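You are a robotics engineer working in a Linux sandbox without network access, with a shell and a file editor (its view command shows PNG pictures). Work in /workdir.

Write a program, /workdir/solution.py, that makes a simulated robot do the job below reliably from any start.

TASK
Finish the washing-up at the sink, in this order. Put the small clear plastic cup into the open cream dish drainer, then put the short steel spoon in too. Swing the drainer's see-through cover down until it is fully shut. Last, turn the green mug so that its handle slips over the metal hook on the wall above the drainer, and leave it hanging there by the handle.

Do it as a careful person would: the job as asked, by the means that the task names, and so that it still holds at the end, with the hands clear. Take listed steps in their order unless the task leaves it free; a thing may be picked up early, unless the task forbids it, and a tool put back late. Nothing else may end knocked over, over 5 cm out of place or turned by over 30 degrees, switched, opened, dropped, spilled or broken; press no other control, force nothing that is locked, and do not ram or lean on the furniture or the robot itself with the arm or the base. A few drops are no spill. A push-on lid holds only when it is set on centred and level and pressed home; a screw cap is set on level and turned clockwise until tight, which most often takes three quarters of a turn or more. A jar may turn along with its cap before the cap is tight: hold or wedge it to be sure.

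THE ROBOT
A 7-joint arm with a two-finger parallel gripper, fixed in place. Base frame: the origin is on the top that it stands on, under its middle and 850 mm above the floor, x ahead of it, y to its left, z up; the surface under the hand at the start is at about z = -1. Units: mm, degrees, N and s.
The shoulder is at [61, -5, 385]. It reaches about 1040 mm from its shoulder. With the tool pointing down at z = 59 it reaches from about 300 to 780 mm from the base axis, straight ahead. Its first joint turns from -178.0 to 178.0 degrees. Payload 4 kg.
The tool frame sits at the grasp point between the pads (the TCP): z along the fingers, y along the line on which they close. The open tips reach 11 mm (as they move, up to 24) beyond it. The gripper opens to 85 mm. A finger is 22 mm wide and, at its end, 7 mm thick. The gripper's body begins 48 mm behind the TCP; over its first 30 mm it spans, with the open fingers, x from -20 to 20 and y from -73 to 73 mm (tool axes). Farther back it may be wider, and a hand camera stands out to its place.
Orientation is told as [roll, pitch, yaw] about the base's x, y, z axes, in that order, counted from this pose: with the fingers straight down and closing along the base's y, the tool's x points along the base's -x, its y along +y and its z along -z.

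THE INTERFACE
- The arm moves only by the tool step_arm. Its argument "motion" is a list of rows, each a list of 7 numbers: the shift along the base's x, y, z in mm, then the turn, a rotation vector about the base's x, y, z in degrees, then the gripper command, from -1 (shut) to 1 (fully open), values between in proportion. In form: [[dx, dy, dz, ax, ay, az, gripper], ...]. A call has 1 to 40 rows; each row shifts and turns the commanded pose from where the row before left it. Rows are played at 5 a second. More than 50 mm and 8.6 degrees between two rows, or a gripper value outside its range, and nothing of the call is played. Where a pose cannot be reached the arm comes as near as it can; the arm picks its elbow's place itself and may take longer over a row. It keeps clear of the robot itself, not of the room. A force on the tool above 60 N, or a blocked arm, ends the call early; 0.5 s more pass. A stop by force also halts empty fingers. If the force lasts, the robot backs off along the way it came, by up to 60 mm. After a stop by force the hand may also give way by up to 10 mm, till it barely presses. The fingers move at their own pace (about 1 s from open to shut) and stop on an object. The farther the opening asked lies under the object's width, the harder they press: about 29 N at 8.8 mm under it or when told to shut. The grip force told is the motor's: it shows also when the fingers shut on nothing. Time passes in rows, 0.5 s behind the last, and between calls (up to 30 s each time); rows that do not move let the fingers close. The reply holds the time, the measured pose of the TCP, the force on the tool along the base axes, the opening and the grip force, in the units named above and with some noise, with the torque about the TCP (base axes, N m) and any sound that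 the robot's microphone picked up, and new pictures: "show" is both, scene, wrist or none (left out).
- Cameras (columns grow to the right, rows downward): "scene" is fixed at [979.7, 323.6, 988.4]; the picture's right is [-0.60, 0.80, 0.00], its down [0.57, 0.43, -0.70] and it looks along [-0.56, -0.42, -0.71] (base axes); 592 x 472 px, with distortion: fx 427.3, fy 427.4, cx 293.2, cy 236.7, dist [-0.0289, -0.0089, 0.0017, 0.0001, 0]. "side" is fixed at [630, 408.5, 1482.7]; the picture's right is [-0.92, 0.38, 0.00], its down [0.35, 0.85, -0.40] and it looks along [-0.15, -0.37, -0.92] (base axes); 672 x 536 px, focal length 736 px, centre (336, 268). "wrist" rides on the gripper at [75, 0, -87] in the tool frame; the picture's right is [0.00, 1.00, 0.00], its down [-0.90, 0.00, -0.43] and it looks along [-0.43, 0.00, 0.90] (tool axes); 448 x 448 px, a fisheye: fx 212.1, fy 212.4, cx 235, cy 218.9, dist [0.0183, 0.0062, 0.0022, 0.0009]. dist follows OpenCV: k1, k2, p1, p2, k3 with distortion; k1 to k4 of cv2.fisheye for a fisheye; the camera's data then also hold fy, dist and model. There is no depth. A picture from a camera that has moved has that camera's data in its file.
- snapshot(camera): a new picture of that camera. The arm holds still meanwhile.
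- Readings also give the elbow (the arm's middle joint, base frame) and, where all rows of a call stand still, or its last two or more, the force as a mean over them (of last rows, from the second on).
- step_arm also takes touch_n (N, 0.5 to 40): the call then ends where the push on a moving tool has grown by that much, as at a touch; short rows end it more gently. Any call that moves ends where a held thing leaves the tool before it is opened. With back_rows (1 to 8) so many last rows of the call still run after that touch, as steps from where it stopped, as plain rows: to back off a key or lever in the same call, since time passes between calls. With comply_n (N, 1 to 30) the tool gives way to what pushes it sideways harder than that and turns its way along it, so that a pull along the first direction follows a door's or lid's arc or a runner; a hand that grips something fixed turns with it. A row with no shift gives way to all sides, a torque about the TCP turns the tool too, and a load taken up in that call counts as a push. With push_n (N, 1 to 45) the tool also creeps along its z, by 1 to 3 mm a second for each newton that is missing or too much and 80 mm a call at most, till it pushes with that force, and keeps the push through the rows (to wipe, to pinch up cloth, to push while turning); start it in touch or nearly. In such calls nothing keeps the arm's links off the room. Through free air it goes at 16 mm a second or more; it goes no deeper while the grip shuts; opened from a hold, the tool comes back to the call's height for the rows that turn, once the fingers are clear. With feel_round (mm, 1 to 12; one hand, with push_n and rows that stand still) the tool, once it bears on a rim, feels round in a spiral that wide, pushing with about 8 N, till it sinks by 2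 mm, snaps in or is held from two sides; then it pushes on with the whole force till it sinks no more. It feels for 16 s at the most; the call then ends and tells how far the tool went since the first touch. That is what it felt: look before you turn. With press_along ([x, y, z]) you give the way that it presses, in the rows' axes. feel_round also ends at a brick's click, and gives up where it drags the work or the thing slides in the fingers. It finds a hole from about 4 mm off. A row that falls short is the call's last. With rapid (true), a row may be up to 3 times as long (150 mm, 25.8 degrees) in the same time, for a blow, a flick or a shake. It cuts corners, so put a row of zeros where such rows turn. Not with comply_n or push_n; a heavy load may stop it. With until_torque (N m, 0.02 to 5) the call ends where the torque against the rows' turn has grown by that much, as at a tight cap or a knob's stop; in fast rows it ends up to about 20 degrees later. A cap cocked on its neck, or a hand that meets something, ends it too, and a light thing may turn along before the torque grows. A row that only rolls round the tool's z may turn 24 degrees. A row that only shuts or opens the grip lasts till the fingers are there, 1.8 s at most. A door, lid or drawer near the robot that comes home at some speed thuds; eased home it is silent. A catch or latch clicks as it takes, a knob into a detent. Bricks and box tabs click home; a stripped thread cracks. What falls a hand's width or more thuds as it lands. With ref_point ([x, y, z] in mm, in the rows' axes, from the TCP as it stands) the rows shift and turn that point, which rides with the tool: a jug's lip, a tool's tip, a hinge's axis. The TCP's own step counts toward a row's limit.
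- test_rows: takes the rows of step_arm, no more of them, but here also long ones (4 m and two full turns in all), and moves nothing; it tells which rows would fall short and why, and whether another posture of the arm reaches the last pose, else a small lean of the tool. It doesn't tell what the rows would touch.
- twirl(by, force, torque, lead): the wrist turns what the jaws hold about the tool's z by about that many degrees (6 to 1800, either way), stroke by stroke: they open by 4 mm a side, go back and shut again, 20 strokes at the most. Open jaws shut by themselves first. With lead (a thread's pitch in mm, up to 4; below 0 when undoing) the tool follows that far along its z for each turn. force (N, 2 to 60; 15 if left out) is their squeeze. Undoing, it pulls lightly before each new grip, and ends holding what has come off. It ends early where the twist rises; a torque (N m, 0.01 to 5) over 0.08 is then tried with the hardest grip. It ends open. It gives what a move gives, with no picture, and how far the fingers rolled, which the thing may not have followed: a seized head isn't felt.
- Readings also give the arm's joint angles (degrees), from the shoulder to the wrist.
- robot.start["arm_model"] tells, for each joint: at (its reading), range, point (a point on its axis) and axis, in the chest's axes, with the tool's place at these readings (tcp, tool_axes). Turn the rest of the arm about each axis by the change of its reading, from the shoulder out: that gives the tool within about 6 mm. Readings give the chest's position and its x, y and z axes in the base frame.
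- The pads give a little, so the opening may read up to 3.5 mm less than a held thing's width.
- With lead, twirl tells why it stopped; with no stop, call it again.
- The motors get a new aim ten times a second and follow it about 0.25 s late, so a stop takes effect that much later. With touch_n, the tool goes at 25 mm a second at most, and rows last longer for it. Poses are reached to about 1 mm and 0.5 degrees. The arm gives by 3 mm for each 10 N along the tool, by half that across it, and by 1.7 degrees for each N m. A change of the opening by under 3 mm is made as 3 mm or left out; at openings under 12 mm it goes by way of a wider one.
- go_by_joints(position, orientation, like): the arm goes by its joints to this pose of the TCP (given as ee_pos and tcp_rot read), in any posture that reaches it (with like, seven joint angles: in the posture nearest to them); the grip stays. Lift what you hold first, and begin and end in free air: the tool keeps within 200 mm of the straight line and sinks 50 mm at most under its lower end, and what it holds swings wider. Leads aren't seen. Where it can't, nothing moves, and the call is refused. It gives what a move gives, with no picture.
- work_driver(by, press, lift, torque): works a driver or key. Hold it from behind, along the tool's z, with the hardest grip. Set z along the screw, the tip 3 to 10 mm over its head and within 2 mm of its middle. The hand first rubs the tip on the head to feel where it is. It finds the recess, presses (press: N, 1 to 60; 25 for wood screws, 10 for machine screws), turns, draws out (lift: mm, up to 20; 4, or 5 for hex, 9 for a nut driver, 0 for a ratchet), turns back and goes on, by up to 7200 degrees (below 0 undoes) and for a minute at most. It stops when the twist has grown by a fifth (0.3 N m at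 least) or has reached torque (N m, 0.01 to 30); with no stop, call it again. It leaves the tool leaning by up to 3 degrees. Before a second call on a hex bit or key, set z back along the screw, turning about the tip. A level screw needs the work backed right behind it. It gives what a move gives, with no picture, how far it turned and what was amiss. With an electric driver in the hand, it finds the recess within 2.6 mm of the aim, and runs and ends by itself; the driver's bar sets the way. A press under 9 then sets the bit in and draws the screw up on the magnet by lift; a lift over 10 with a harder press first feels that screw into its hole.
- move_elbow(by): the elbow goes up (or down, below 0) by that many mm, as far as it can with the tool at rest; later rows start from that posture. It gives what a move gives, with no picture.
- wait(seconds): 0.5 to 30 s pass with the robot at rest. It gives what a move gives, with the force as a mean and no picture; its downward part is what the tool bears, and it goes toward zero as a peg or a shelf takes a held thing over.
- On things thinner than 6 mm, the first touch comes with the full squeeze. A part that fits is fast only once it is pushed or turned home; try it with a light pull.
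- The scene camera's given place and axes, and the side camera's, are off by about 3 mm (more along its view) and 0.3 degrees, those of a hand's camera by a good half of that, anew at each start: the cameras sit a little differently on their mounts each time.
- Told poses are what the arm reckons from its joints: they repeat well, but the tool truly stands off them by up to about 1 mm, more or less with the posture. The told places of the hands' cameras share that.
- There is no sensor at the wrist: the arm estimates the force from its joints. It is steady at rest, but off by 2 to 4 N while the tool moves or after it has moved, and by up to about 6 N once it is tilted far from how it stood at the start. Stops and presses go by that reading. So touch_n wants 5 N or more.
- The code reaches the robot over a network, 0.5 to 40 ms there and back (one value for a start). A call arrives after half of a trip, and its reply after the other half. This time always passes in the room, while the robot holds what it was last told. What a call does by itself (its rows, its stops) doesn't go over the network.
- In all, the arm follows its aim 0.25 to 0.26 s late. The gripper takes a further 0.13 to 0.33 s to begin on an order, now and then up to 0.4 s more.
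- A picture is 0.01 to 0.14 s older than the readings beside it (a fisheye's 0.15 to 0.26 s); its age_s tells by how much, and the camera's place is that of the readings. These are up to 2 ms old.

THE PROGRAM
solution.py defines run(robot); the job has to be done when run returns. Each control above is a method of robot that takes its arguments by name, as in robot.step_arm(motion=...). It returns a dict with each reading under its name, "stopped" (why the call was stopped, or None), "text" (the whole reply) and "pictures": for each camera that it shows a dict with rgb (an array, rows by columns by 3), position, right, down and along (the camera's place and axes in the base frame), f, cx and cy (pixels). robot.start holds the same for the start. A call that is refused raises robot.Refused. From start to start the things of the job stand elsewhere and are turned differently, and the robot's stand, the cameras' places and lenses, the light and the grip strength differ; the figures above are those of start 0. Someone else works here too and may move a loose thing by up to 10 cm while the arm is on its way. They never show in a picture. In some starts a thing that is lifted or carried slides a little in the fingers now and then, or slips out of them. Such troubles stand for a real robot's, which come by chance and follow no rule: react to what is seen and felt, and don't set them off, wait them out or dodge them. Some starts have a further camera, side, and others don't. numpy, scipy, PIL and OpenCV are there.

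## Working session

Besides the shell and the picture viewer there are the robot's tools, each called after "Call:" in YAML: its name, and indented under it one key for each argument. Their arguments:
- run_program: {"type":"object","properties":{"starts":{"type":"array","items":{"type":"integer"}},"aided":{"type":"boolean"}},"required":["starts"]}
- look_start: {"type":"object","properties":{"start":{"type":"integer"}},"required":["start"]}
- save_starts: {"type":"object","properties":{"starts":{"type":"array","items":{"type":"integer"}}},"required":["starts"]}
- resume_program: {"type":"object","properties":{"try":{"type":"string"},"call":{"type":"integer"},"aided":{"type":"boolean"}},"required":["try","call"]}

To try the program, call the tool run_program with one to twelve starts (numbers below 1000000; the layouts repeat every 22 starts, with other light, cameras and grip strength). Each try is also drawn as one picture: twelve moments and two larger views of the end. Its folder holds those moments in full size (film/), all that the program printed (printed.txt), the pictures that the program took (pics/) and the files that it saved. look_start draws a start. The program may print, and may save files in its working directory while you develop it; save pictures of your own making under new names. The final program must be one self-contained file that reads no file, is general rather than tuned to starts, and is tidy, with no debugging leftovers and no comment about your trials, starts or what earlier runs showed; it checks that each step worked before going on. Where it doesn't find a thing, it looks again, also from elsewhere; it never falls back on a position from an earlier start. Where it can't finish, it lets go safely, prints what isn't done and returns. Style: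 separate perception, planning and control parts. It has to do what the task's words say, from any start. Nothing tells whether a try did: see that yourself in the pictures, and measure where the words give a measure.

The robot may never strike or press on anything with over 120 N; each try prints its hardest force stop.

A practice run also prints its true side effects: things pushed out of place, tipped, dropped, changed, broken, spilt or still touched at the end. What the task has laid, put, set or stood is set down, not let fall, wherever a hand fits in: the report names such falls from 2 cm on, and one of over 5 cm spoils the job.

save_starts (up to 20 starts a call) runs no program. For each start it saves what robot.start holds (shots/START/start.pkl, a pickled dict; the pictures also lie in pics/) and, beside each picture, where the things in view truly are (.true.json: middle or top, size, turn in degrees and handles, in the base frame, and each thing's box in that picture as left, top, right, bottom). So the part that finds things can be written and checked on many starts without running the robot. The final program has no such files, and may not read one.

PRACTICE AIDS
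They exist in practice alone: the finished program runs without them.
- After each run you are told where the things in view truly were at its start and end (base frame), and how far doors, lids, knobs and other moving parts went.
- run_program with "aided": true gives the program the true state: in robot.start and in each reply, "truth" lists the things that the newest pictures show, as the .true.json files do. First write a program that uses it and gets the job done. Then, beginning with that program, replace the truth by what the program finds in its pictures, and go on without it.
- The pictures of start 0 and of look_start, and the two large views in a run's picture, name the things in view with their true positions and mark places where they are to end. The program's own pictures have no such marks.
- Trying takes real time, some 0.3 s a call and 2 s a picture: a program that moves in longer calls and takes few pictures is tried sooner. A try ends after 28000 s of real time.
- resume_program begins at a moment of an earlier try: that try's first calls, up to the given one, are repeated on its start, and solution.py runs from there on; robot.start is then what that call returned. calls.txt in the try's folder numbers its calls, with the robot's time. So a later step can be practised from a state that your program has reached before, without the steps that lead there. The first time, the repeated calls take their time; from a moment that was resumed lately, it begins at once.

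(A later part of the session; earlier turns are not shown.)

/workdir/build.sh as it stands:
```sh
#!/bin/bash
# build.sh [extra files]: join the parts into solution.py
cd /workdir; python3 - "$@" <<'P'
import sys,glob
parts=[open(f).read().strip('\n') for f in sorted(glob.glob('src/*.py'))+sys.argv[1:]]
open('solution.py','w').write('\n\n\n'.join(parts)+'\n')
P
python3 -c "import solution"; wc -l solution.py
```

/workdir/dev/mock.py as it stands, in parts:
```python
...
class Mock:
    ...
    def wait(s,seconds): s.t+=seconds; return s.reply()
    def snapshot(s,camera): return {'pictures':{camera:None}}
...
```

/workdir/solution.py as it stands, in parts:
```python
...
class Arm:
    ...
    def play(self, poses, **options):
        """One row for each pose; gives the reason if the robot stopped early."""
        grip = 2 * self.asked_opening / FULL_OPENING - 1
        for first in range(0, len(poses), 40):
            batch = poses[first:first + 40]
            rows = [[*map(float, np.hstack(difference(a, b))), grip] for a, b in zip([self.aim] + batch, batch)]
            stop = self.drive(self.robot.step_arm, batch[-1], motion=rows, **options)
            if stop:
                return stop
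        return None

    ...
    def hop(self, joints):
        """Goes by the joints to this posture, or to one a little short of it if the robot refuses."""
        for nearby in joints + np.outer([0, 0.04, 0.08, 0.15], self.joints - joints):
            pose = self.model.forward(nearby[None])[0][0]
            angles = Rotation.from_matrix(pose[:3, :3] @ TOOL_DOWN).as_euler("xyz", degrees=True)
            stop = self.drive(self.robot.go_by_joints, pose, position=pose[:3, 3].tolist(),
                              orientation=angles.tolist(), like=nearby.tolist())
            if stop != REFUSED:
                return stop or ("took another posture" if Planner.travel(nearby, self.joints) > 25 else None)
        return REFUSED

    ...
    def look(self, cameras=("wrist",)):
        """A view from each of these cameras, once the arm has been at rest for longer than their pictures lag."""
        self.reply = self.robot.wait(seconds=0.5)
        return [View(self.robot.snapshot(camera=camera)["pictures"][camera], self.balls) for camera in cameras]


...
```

View /workdir/runs/038_start95/film.png

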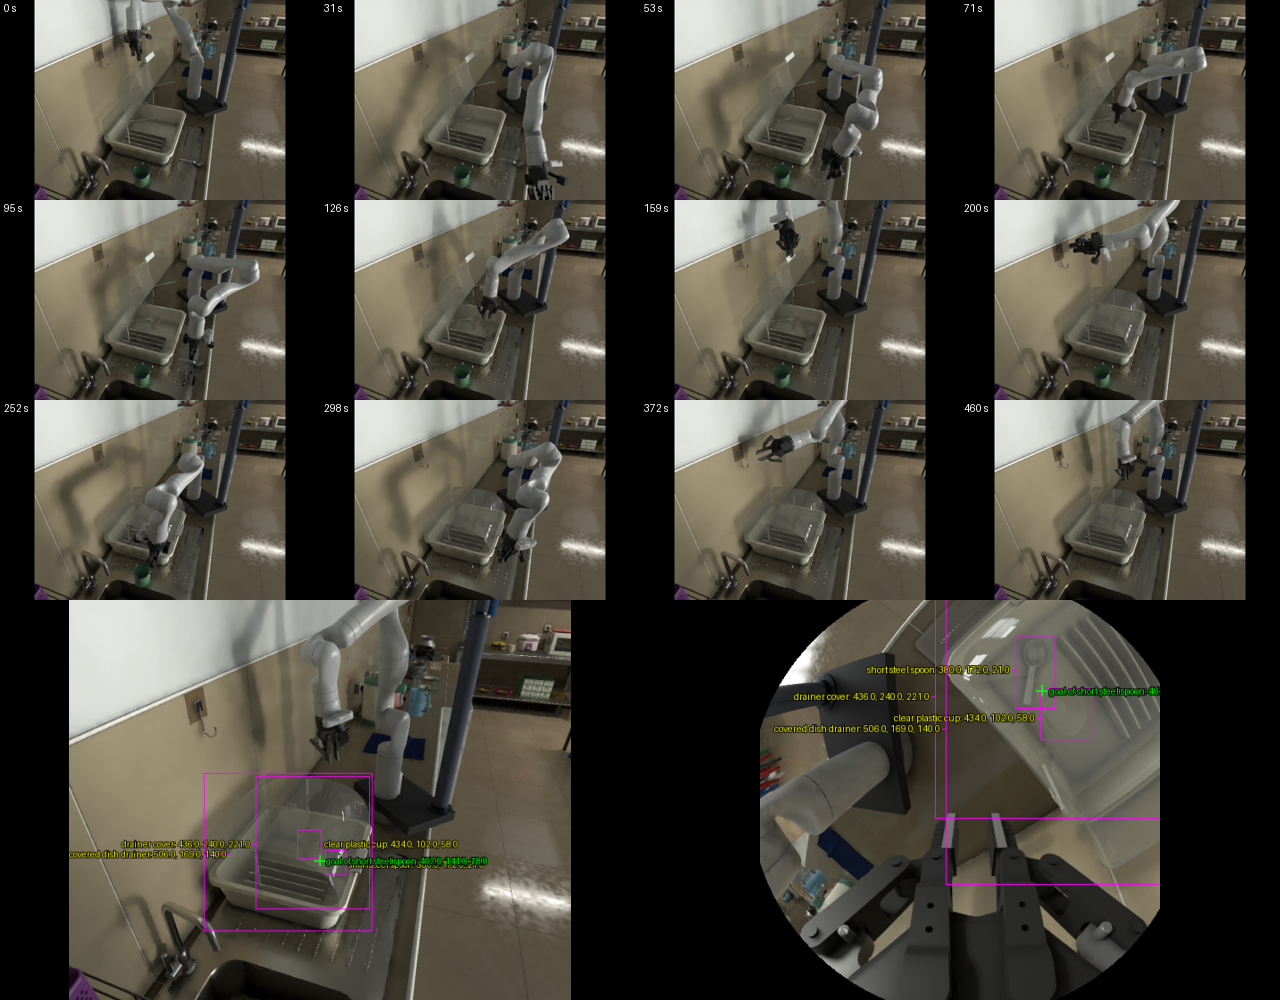

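```bash
cd /workdir; md5sum solution.py; ls runs/038_start95/pics | grep png | tr '\n' ' '; echo; sed -n 88,175p runs/038_start95/calls.txt | sed 's/go_by_joints/J/; s/step_arm/S/; s/snapshot/PIC/; s/ s / /' | tr '\n' ';'; echo; ls runs/038_start95/film | tr '\n' ' '
```

```text
0979de8e3e5c8a41390aeb5679bfdd5c  solution.py
000_scene.png 000_side.png 000_wrist.png 007_wrist.png 017_wrist.png 022_wrist.png 029_wrist.png 044_wrist.png 049_wrist.png 055_wrist.png 071_wrist.png 076_wrist.png 084_wrist.png 090_wrist.png 108_wrist.png 113_wrist.png 118_wrist.png 124_wrist.png 129_wrist.png 141_wrist.png 146_wrist.png 158_wrist.png 163_wrist.png 167_wrist.png 171_wrist.png 175_wrist.png 178_wrist.png 182_wrist.png 185_wrist.png 189_wrist.png 194_wrist.png 197_wrist.png 201_wrist.png 208_wrist.png 212_wrist.png 218_wrist.png 221_wrist.png 225_wrist.png 229_wrist.png 232_wrist.png 235_wrist.png 239_wrist.png 242_wrist.png 247_wrist.png 250_wrist.png 253_wrist.png 257_wrist.png 264_wrist.png 268_wrist.png 
88 196.9 J;89 199.9 J;90 200.9 wait;91 200.9 PIC;92 206.2 J;93 209.5 J;94 212.8 J;95 213.8 wait;96 213.8 PIC;97 223.1 S;98 225.6 J;99 226.6 wait;100 226.6 PIC;101 227.9 S;102 230.2 S;103 231.7 S;104 234.8 S;105 236.4 S;106 237.7 S;107 239.4 S;108 243.4 J;109 245.5 J;110 246.5 wait;111 246.5 PIC;112 252.4 S;113 254.3 J;114 255.3 wait;115 255.3 PIC;116 256.6 S;117 259.1 S;118 260.6 S;119 263.7 S;120 266.5 J;121 267.8 S;122 268.5 S;123 271.3 J;124 273.6 J;125 274.6 wait;126 274.7 PIC;127 278.9 J;128 282.2 J;129 283.2 wait;130 283.2 PIC;131 289.1 J;132 292.6 J;133 293.6 wait;134 293.6 PIC;135 296.9 J;136 297.9 wait;137 297.9 PIC;138 304.1 J;139 307.2 J;140 308.2 wait;141 308.2 PIC;142 311.3 J;143 312.3 wait;144 312.3 PIC;145 316.1 J;146 317.1 wait;147 317.1 PIC;148 319.9 J;149 320.9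 wait;150 320.9 PIC;151 323.8 J;152 325.5 J;153 326.5 wait;154 326.5 PIC;155 329.9 J;156 332.3 J;157 333.3 wait;158 333.3 PIC;159 336.1 J;160 337.1 wait;161 337.1 PIC;162 338.8 J;163 340.2 J;164 341.2 wait;165 341.2 PIC;166 344.6 J;167 349.0 J;168 353.5 J;169 357.7 J;170 358.7 wait;171 358.7 PIC;172 360.5 J;173 362.6 J;174 363.6 wait;175 363.6 PIC;
00_0s.png 01_31s.png 02_53s.png 03_71s.png 04_95s.png 05_126s.png 06_159s.png 07_200s.png 08_252s.png 09_298s.png 10_372s.png 11_460s.png 
```

```bash
cd /workdir; cat > solution.py <<'E'
def run(robot):
    s=robot.start
    print(s['text'][:900])
    for k in range(2):
        for cam in ('wrist','scene','side'):
            r=robot.snapshot(camera=cam)
            print(cam,[{k:v for k,v in t.items() if k not in ('box','size')} for t in r.get('truth',[]) if 'mug' in t['name']])
        robot.wait(seconds=0.5)
E
```

```text
(no output)
```

Call:
resume_program:
  try: "038_start95"
  call: 119
  aided: true

```text
start 95: the program ran to its end; ended at 266 s after 8 calls; force stops 0; side effects: mug is still touched; picture: runs/039_start95/film.png
truly, at the start (base frame, mm): clear plastic cup middle [453.0, 490.0, 44.0], turned 60.0 degrees; dish drainer top [407.0, 141.0, 18.0], turned -45.0 degrees; short steel spoon middle [373.0, 434.0, 7.0], turned 45.0 degrees; drainer cover middle [524.0, 152.0, 421.0], turned to 112.0 degrees (shut 0.0, open 112.0); enamel mug middle [647.0, 406.0, 42.0], turned -119.0 degrees; drainer wall hook top [684.0, 93.0, 486.0], turned -135.0 degrees
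truly, at the end (base frame, mm): clear plastic cup middle [434.0, 102.0, 58.0], turned 64.0 degrees; dish drainer top [407.0, 141.0, 18.0], turned -45.0 degrees; short steel spoon middle [380.0, 172.0, 21.0], turned -5.0 degrees; drainer cover middle [436.0, 240.0, 221.0], turned to -0.0 degrees (shut 0.0, open 112.0); enamel mug middle [640.0, 389.0, 211.0], turned -80.0 degrees; drainer wall hook top [684.0, 93.0, 486.0], turned -135.0 degrees; kitchen tap lever middle [901.0, 352.0, 53.0], turned to 0.0 degrees (shut 0.0, open 80.0); covered dish drainer middle [506.0, 169.0, 140.0], turned -45.0 degrees; grey sink rag middle [579.0, 757.0, -20.0], its own corners [[478.0, 687.0, -80.0], [542.0, 627.0, 2.0], [707.0, 797.0, 2.0], [644.0, 852.0, -83.0]], 57% lying open; purple cutlery caddy middle [1039.0, 587.0, 326.0], turned -125.0 degrees
truly, parts that move: drainer cover turns from 0 (shut) to 112 (open) degrees: 112 at the start, -0 to 112 on the way, -0 at the end; kitchen tap lever turns from 0 (shut) to 80 (open) degrees: 0 at the start, 0 to 0 on the way, 0 at the end; torch gas knob turns from 0 (shut) to 90 (open) degrees: 0 at the start, 0 to 0 on the way, 0 at the end
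time_s: 263.7
ee_pos: [651.1, 437.0, 245.2]
tcp_rot: [0.0, 9.8, 155.5]
wrist_force: [0.3, 0.8, -0.7]
wrist_torque: [-0.04, 0.01, -0.19]
gripper_width: 6.8
grasp_force: 23.7
joint angles: [43.2, 70.9, 28.2, 14.6, -18.1, 91.3, -60.3]
elbow: [354.9, 268.9, 520.0]
joints allow a turn about the tool's z of: [110.0, -240.0]
chest position: [0.1, 0.0, 384.9]
chest axes: [[1.0, 0.0, 0.0], [0.0, 1.0, 0.0], [0.0, 0.0, 1.0]]
wrist [{'name': 'enamel mug', 'centre': [640.0, 389.0, 212.0], 'yaw': -80.0, 'tilt': 1, 'foot_top_z': [171.0, 252.0]}]
scene [{'name': 'enamel mug', 'centre': [640.0, 389.0, 212.0], 'yaw': -80.0, 'tilt': 1, 'foot_top_z': [171.0, 252.0]}]
side [{'name': 'enamel mug', 'centre': [640.0, 389.0, 212.0], 'yaw': -80.0, 'tilt': 1, 'foot_top_z': [171.0, 252.0]}]
wrist [{'name': 'enamel mug', 'centre': [640.0, 389.0, 211.0], 'yaw': -80.0, 'tilt': 1, 'foot_top_z': [171.0, 251.0]}]
scene [{'name': 'enamel mug', 'centre': [640.0, 389.0, 211.0], 'yaw': -80.0, 'tilt': 1, 'foot_top_z': [171.0, 251.0]}]
side [{'name': 'enamel mug', 'centre': [640.0, 389.0, 211.0], 'yaw': -80.0, 'tilt': 1, 'foot_top_z': [171.0, 251.0]}]
```

Call:
resume_program:
  try: "038_start95"
  call: 120
  aided: true

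```text
start 95: the program ran to its end; ended at 269 s after 8 calls; force stops 0; side effects: mug was dropped, not set down; picture: runs/040_start95/film.png
truly, at the start (base frame, mm): clear plastic cup middle [453.0, 490.0, 44.0], turned 60.0 degrees; dish drainer top [407.0, 141.0, 18.0], turned -45.0 degrees; short steel spoon middle [373.0, 434.0, 7.0], turned 45.0 degrees; drainer cover middle [524.0, 152.0, 421.0], turned to 112.0 degrees (shut 0.0, open 112.0); enamel mug middle [647.0, 406.0, 42.0], turned -119.0 degrees; drainer wall hook top [684.0, 93.0, 486.0], turned -135.0 degrees
truly, at the end (base frame, mm): clear plastic cup middle [434.0, 102.0, 58.0], turned 64.0 degrees; dish drainer top [407.0, 141.0, 18.0], turned -45.0 degrees; short steel spoon middle [380.0, 172.0, 21.0], turned -5.0 degrees; drainer cover middle [436.0, 240.0, 221.0], turned to -0.0 degrees (shut 0.0, open 112.0); enamel mug middle [-180.0, 1652.0, -820.0], turned 103.0 degrees; drainer wall hook top [684.0, 93.0, 486.0], turned -135.0 degrees; grey sink rag middle [579.0, 757.0, -20.0], its own corners [[478.0, 687.0, -80.0], [542.0, 627.0, 2.0], [707.0, 797.0, 2.0], [644.0, 852.0, -82.0]], 57% lying open
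truly, parts that move: drainer cover turns from 0 (shut) to 112 (open) degrees: 112 at the start, -0 to 112 on the way, -0 at the end; kitchen tap lever turns from 0 (shut) to 80 (open) degrees: 0 at the start, 0 to 0 on the way, 0 at the end
time_s: 266.5
ee_pos: [524.3, 576.0, 301.7]
tcp_rot: [-7.5, 11.8, -171.8]
wrist_force: [-0.4, 0.4, 0.8]
wrist_torque: [-0.05, -0.14, 0.0]
gripper_width: 0.0
grasp_force: 19.3
joint angles: [66.1, 61.4, 55.2, 37.0, -47.4, 80.6, -27.4]
elbow: [217.9, 336.9, 581.0]
chest position: [0.1, 0.0, 384.9]
chest axes: [[1.0, 0.0001, 0.0], [-0.0001, 1.0, 0.0], [0.0, 0.0, 1.0]]
heard: thud
stopped: the held thing left the tool; the commanded pose is now the measured one
wrist [{'name': 'enamel mug', 'centre': [321.0, 867.0, -383.0], 'yaw': -65.0, 'tilt': 43, 'foot_top_z': [-457.0, -308.0]}]
scene [{'name': 'enamel mug', 'centre': [311.0, 883.0, -443.0], 'yaw': -70.0, 'tilt': 61, 'foot_top_z': [-518.0, -368.0]}]
side [{'name': 'enamel mug', 'centre': [300.0, 900.0, -508.0], 'yaw': -84.0, 'tilt': 78, 'foot_top_z': [-576.0, -440.0]}]
wrist [{'name': 'enamel mug', 'centre': [-76.0, 1621.0, -793.0], 'yaw': 150.0, 'tilt': 86, 'foot_top_z': [-855.0, -730.0]}]
scene [{'name': 'enamel mug', 'centre': [-76.0, 1621.0, -793.0], 'yaw': 150.0, 'tilt': 86, 'foot_top_z': [-855.0, -730.0]}]
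side [{'name': 'enamel mug', 'centre': [-93.0, 1619.0, -792.0], 'yaw': 169.0, 'tilt': 89, 'foot_top_z': [-860.0, -724.0]}]
```

```bash
cd /workdir; ./build.sh; md5sum solution.py; ls -d runs/0{39,4}*; for d in runs/039* runs/04*; do ls $d/pics | grep png | tr '\n' ' '; echo; done
```

```text
1861 solution.py
0979de8e3e5c8a41390aeb5679bfdd5c  solution.py
runs/039_start95
runs/040_start95
152_wrist.png 153_scene.png 154_side.png 156_wrist.png 157_scene.png 158_side.png 
154_wrist.png 155_scene.png 156_side.png 158_wrist.png 159_scene.png 160_side.png 
```

```bash
cd /workdir; python3 - <<'E'
import cv2,numpy as np
tiles=[]
for s in (88,89,90,91,92,93,94,96,97,98,99):
    im=cv2.imread(f'runs/038_start{s}/film.png')
    t=np.hstack([cv2.resize(im[600:1000,70:570],(275,220),interpolation=cv2.INTER_AREA),cv2.resize(im[600:1000,760:1160],(220,220),interpolation=cv2.INTER_AREA)])
    cv2.putText(t,str(s),(4,22),0,.8,(0,0,255),2); tiles.append(t)
tiles.append(np.zeros_like(tiles[0]))
cv2.imwrite('view/ends038.png',np.vstack([np.hstack(tiles[i:i+3]) for i in (0,3,6,9)]))
E
for s in 93 94 97 98; do echo "== $s"; ls runs/038_start$s/pics | grep wrist.png | cut -c1-3 | tr '\n' ' '; echo; awk '{c=substr($4,1,2); printf "%s", (c=="go"?"J":c=="st"?"S":c=="wa"?"":c=="sn"?" P ":"?")}' runs/038_start$s/calls.txt; echo; done
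```

```text
== 93
000 005 012 027 032 039 055 061 067 074 089 096 100 107 114 127 131 137 143 154 171 
JJ P SJJ P SSSSSSSSS P JJ P SJJ P SSSSSSSSSS P JJJ P SJJ P JJJ P SSSSSSSSSJJ P JJJ P J P JJJJ P SJJJ P SSSSSSJJJ P JJ P JJJ P SJJ P SSSSJJJJ P JJSSSSSSSSSJJ P 
== 94
000 005 012 024 031 047 052 060 075 081 087 093 109 113 118 124 129 141 158 
JJ P SJJ P SSSSSJJ P SJJ P SSSSSJSSSS P JJ P SJJJ P SSSSSSSSSS P JJ P SJJ P JJJ P SSSSSSSSSJJ P JJ P JJ P JJJ P SJJ P SSSSJJJJ P JSSSSSSSSSJJJ P 
== 97
000 007 014 030 035 043 059 063 070 077 092 097 102 107 112 121 127 134 138 150 168 
JJJ P SJJ P SSSSSJSSSS P JJ P SJJJ P SSSSSSSSSS P J P SJJJ P JJJ P SSSSSSSSSJJ P JJ P JJ P JJ P SJ P SSSJJJ P JJJ P JJJJ P SJ P SSSSJJJJ P JJSSSSSSSSSJJJ P 
== 98
000 008 015 032 037 045 061 066 074 080 097 102 107 113 119 130 136 143 148 159 176 
JJJ P SJJ P SSSSSJJSSSS P JJ P SJJJ P SSSSSSSSSS P JJ P SJJJ P JJJ P SSSSSSSSSJJJ P JJ P JJ P JJJ P SJJ P SSSSSJJJ P JJJ P JJJJ P SJ P SSSSJJJJ P JSSSSSSSSSJJJ P 
```

View /workdir/view/ends038.png

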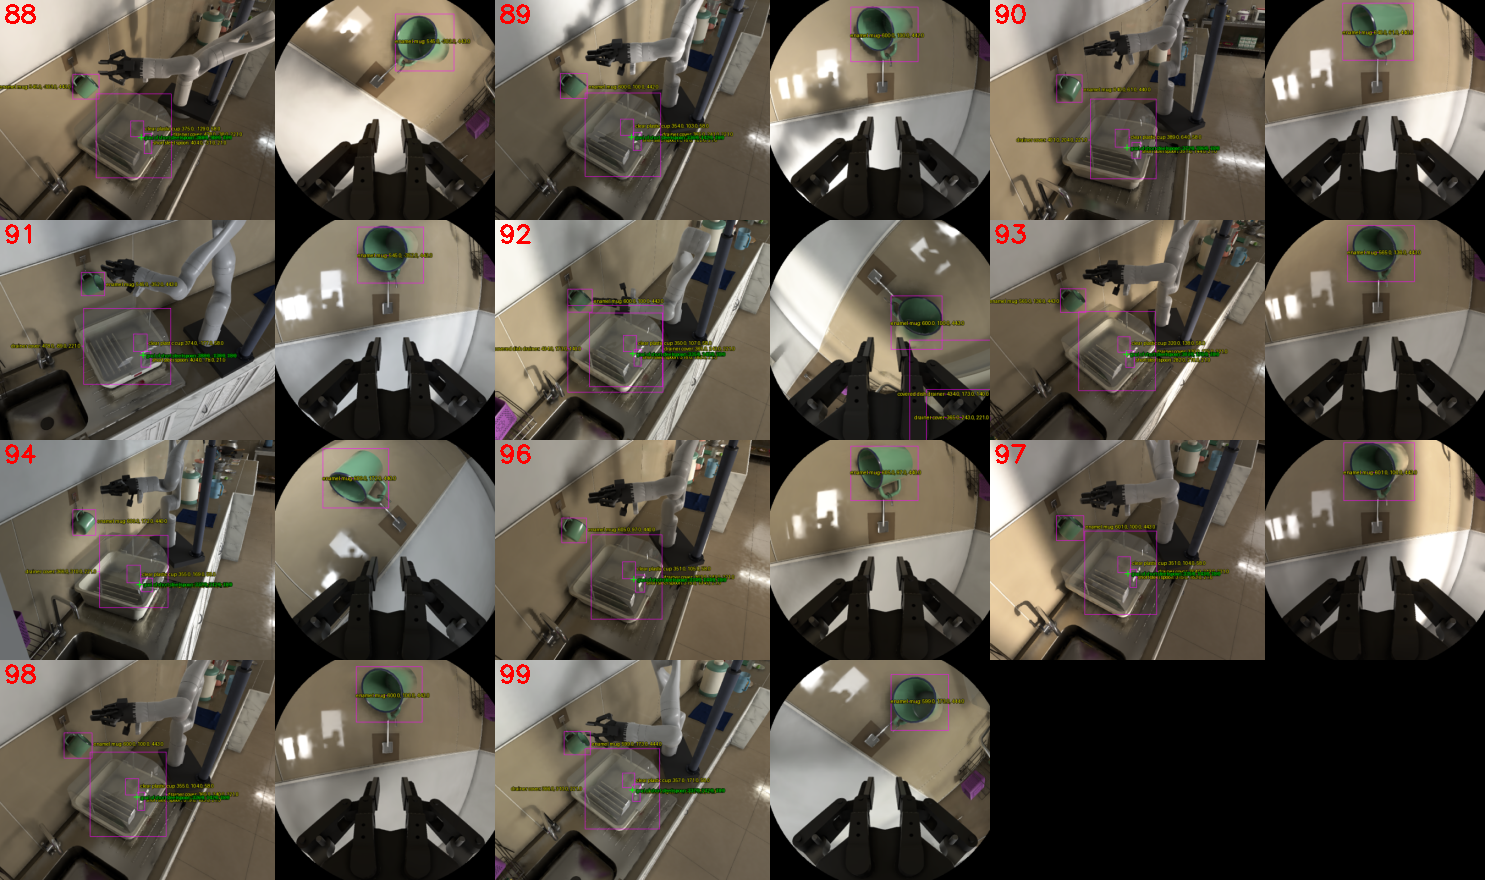

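```bash
cd /workdir; python3 - <<'E'
import cv2,numpy as np
rows=[]
for s,ns in ((93,(107,114,137,143)),(94,(5,12,24,31)),(97,(107,112,134,138)),(98,(113,119,143,148))):
    r=[]
    for n in ns:
        t=cv2.resize(cv2.imread(f'runs/038_start{s}/pics/{n:03d}_wrist.png'),(300,300),interpolation=cv2.INTER_AREA)
        cv2.putText(t,f'{s}/{n}',(4,20),0,.6,(0,255,255),2); r.append(t)
    rows.append(np.hstack(r))
cv2.imwrite('view/mis038.png',np.vstack(rows))
E
md5sum solution.py /tmp/solution_038.py runs/038_start99/solution.py; grep -n -i -E "pickle|truth|debug|open\(|trial" solution.py
```

```text
0979de8e3e5c8a41390aeb5679bfdd5c  solution.py
0979de8e3e5c8a41390aeb5679bfdd5c  /tmp/solution_038.py
0979de8e3e5c8a41390aeb5679bfdd5c  runs/038_start99/solution.py
```

View /workdir/view/mis038.png

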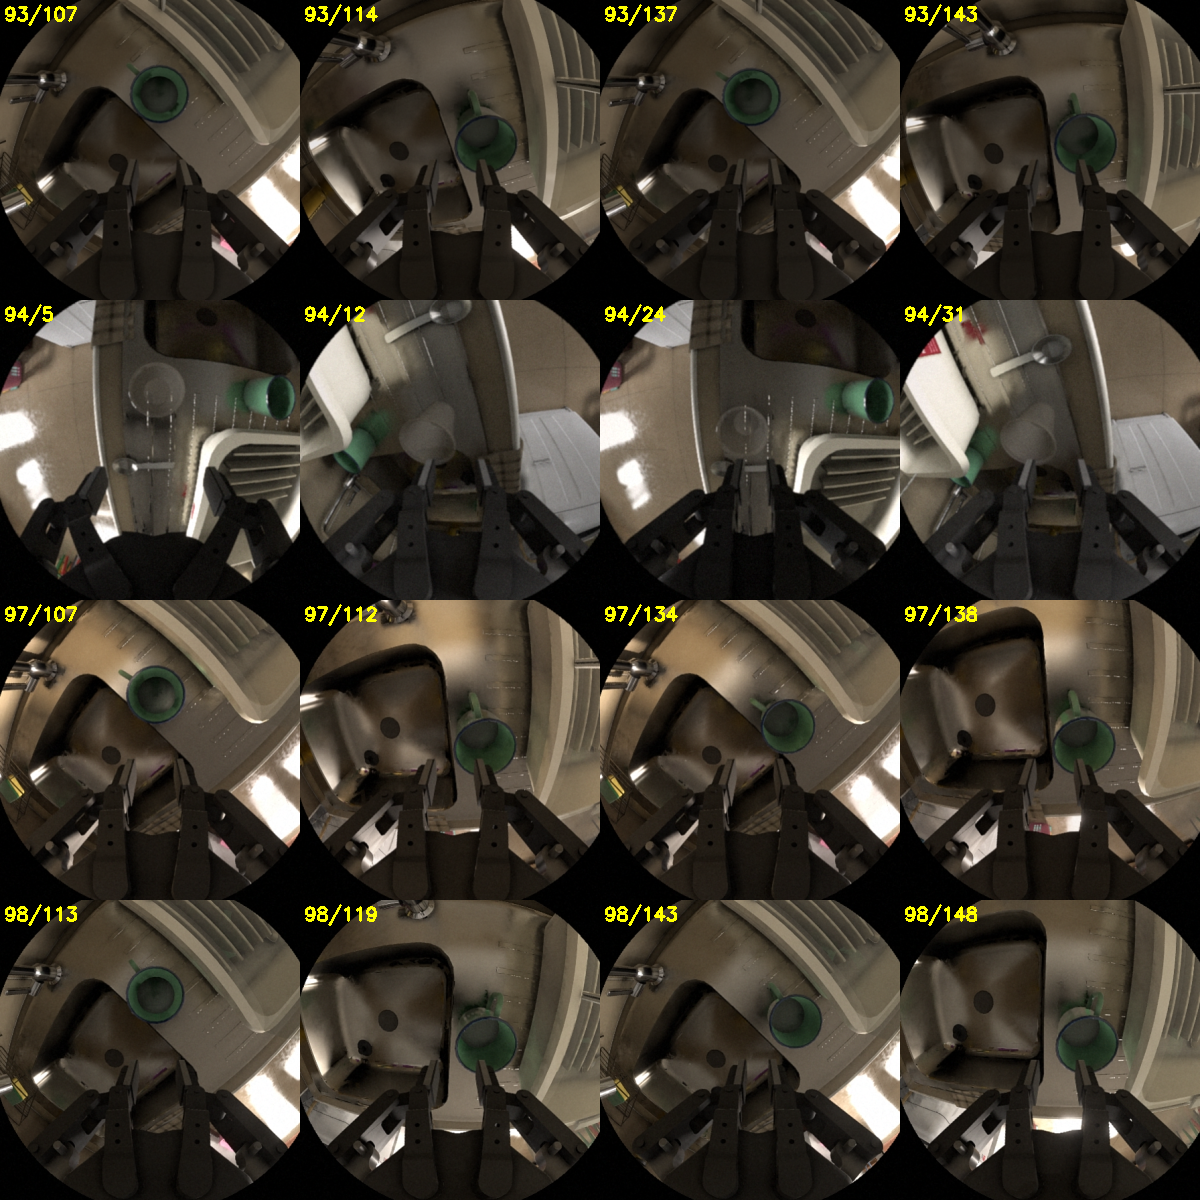

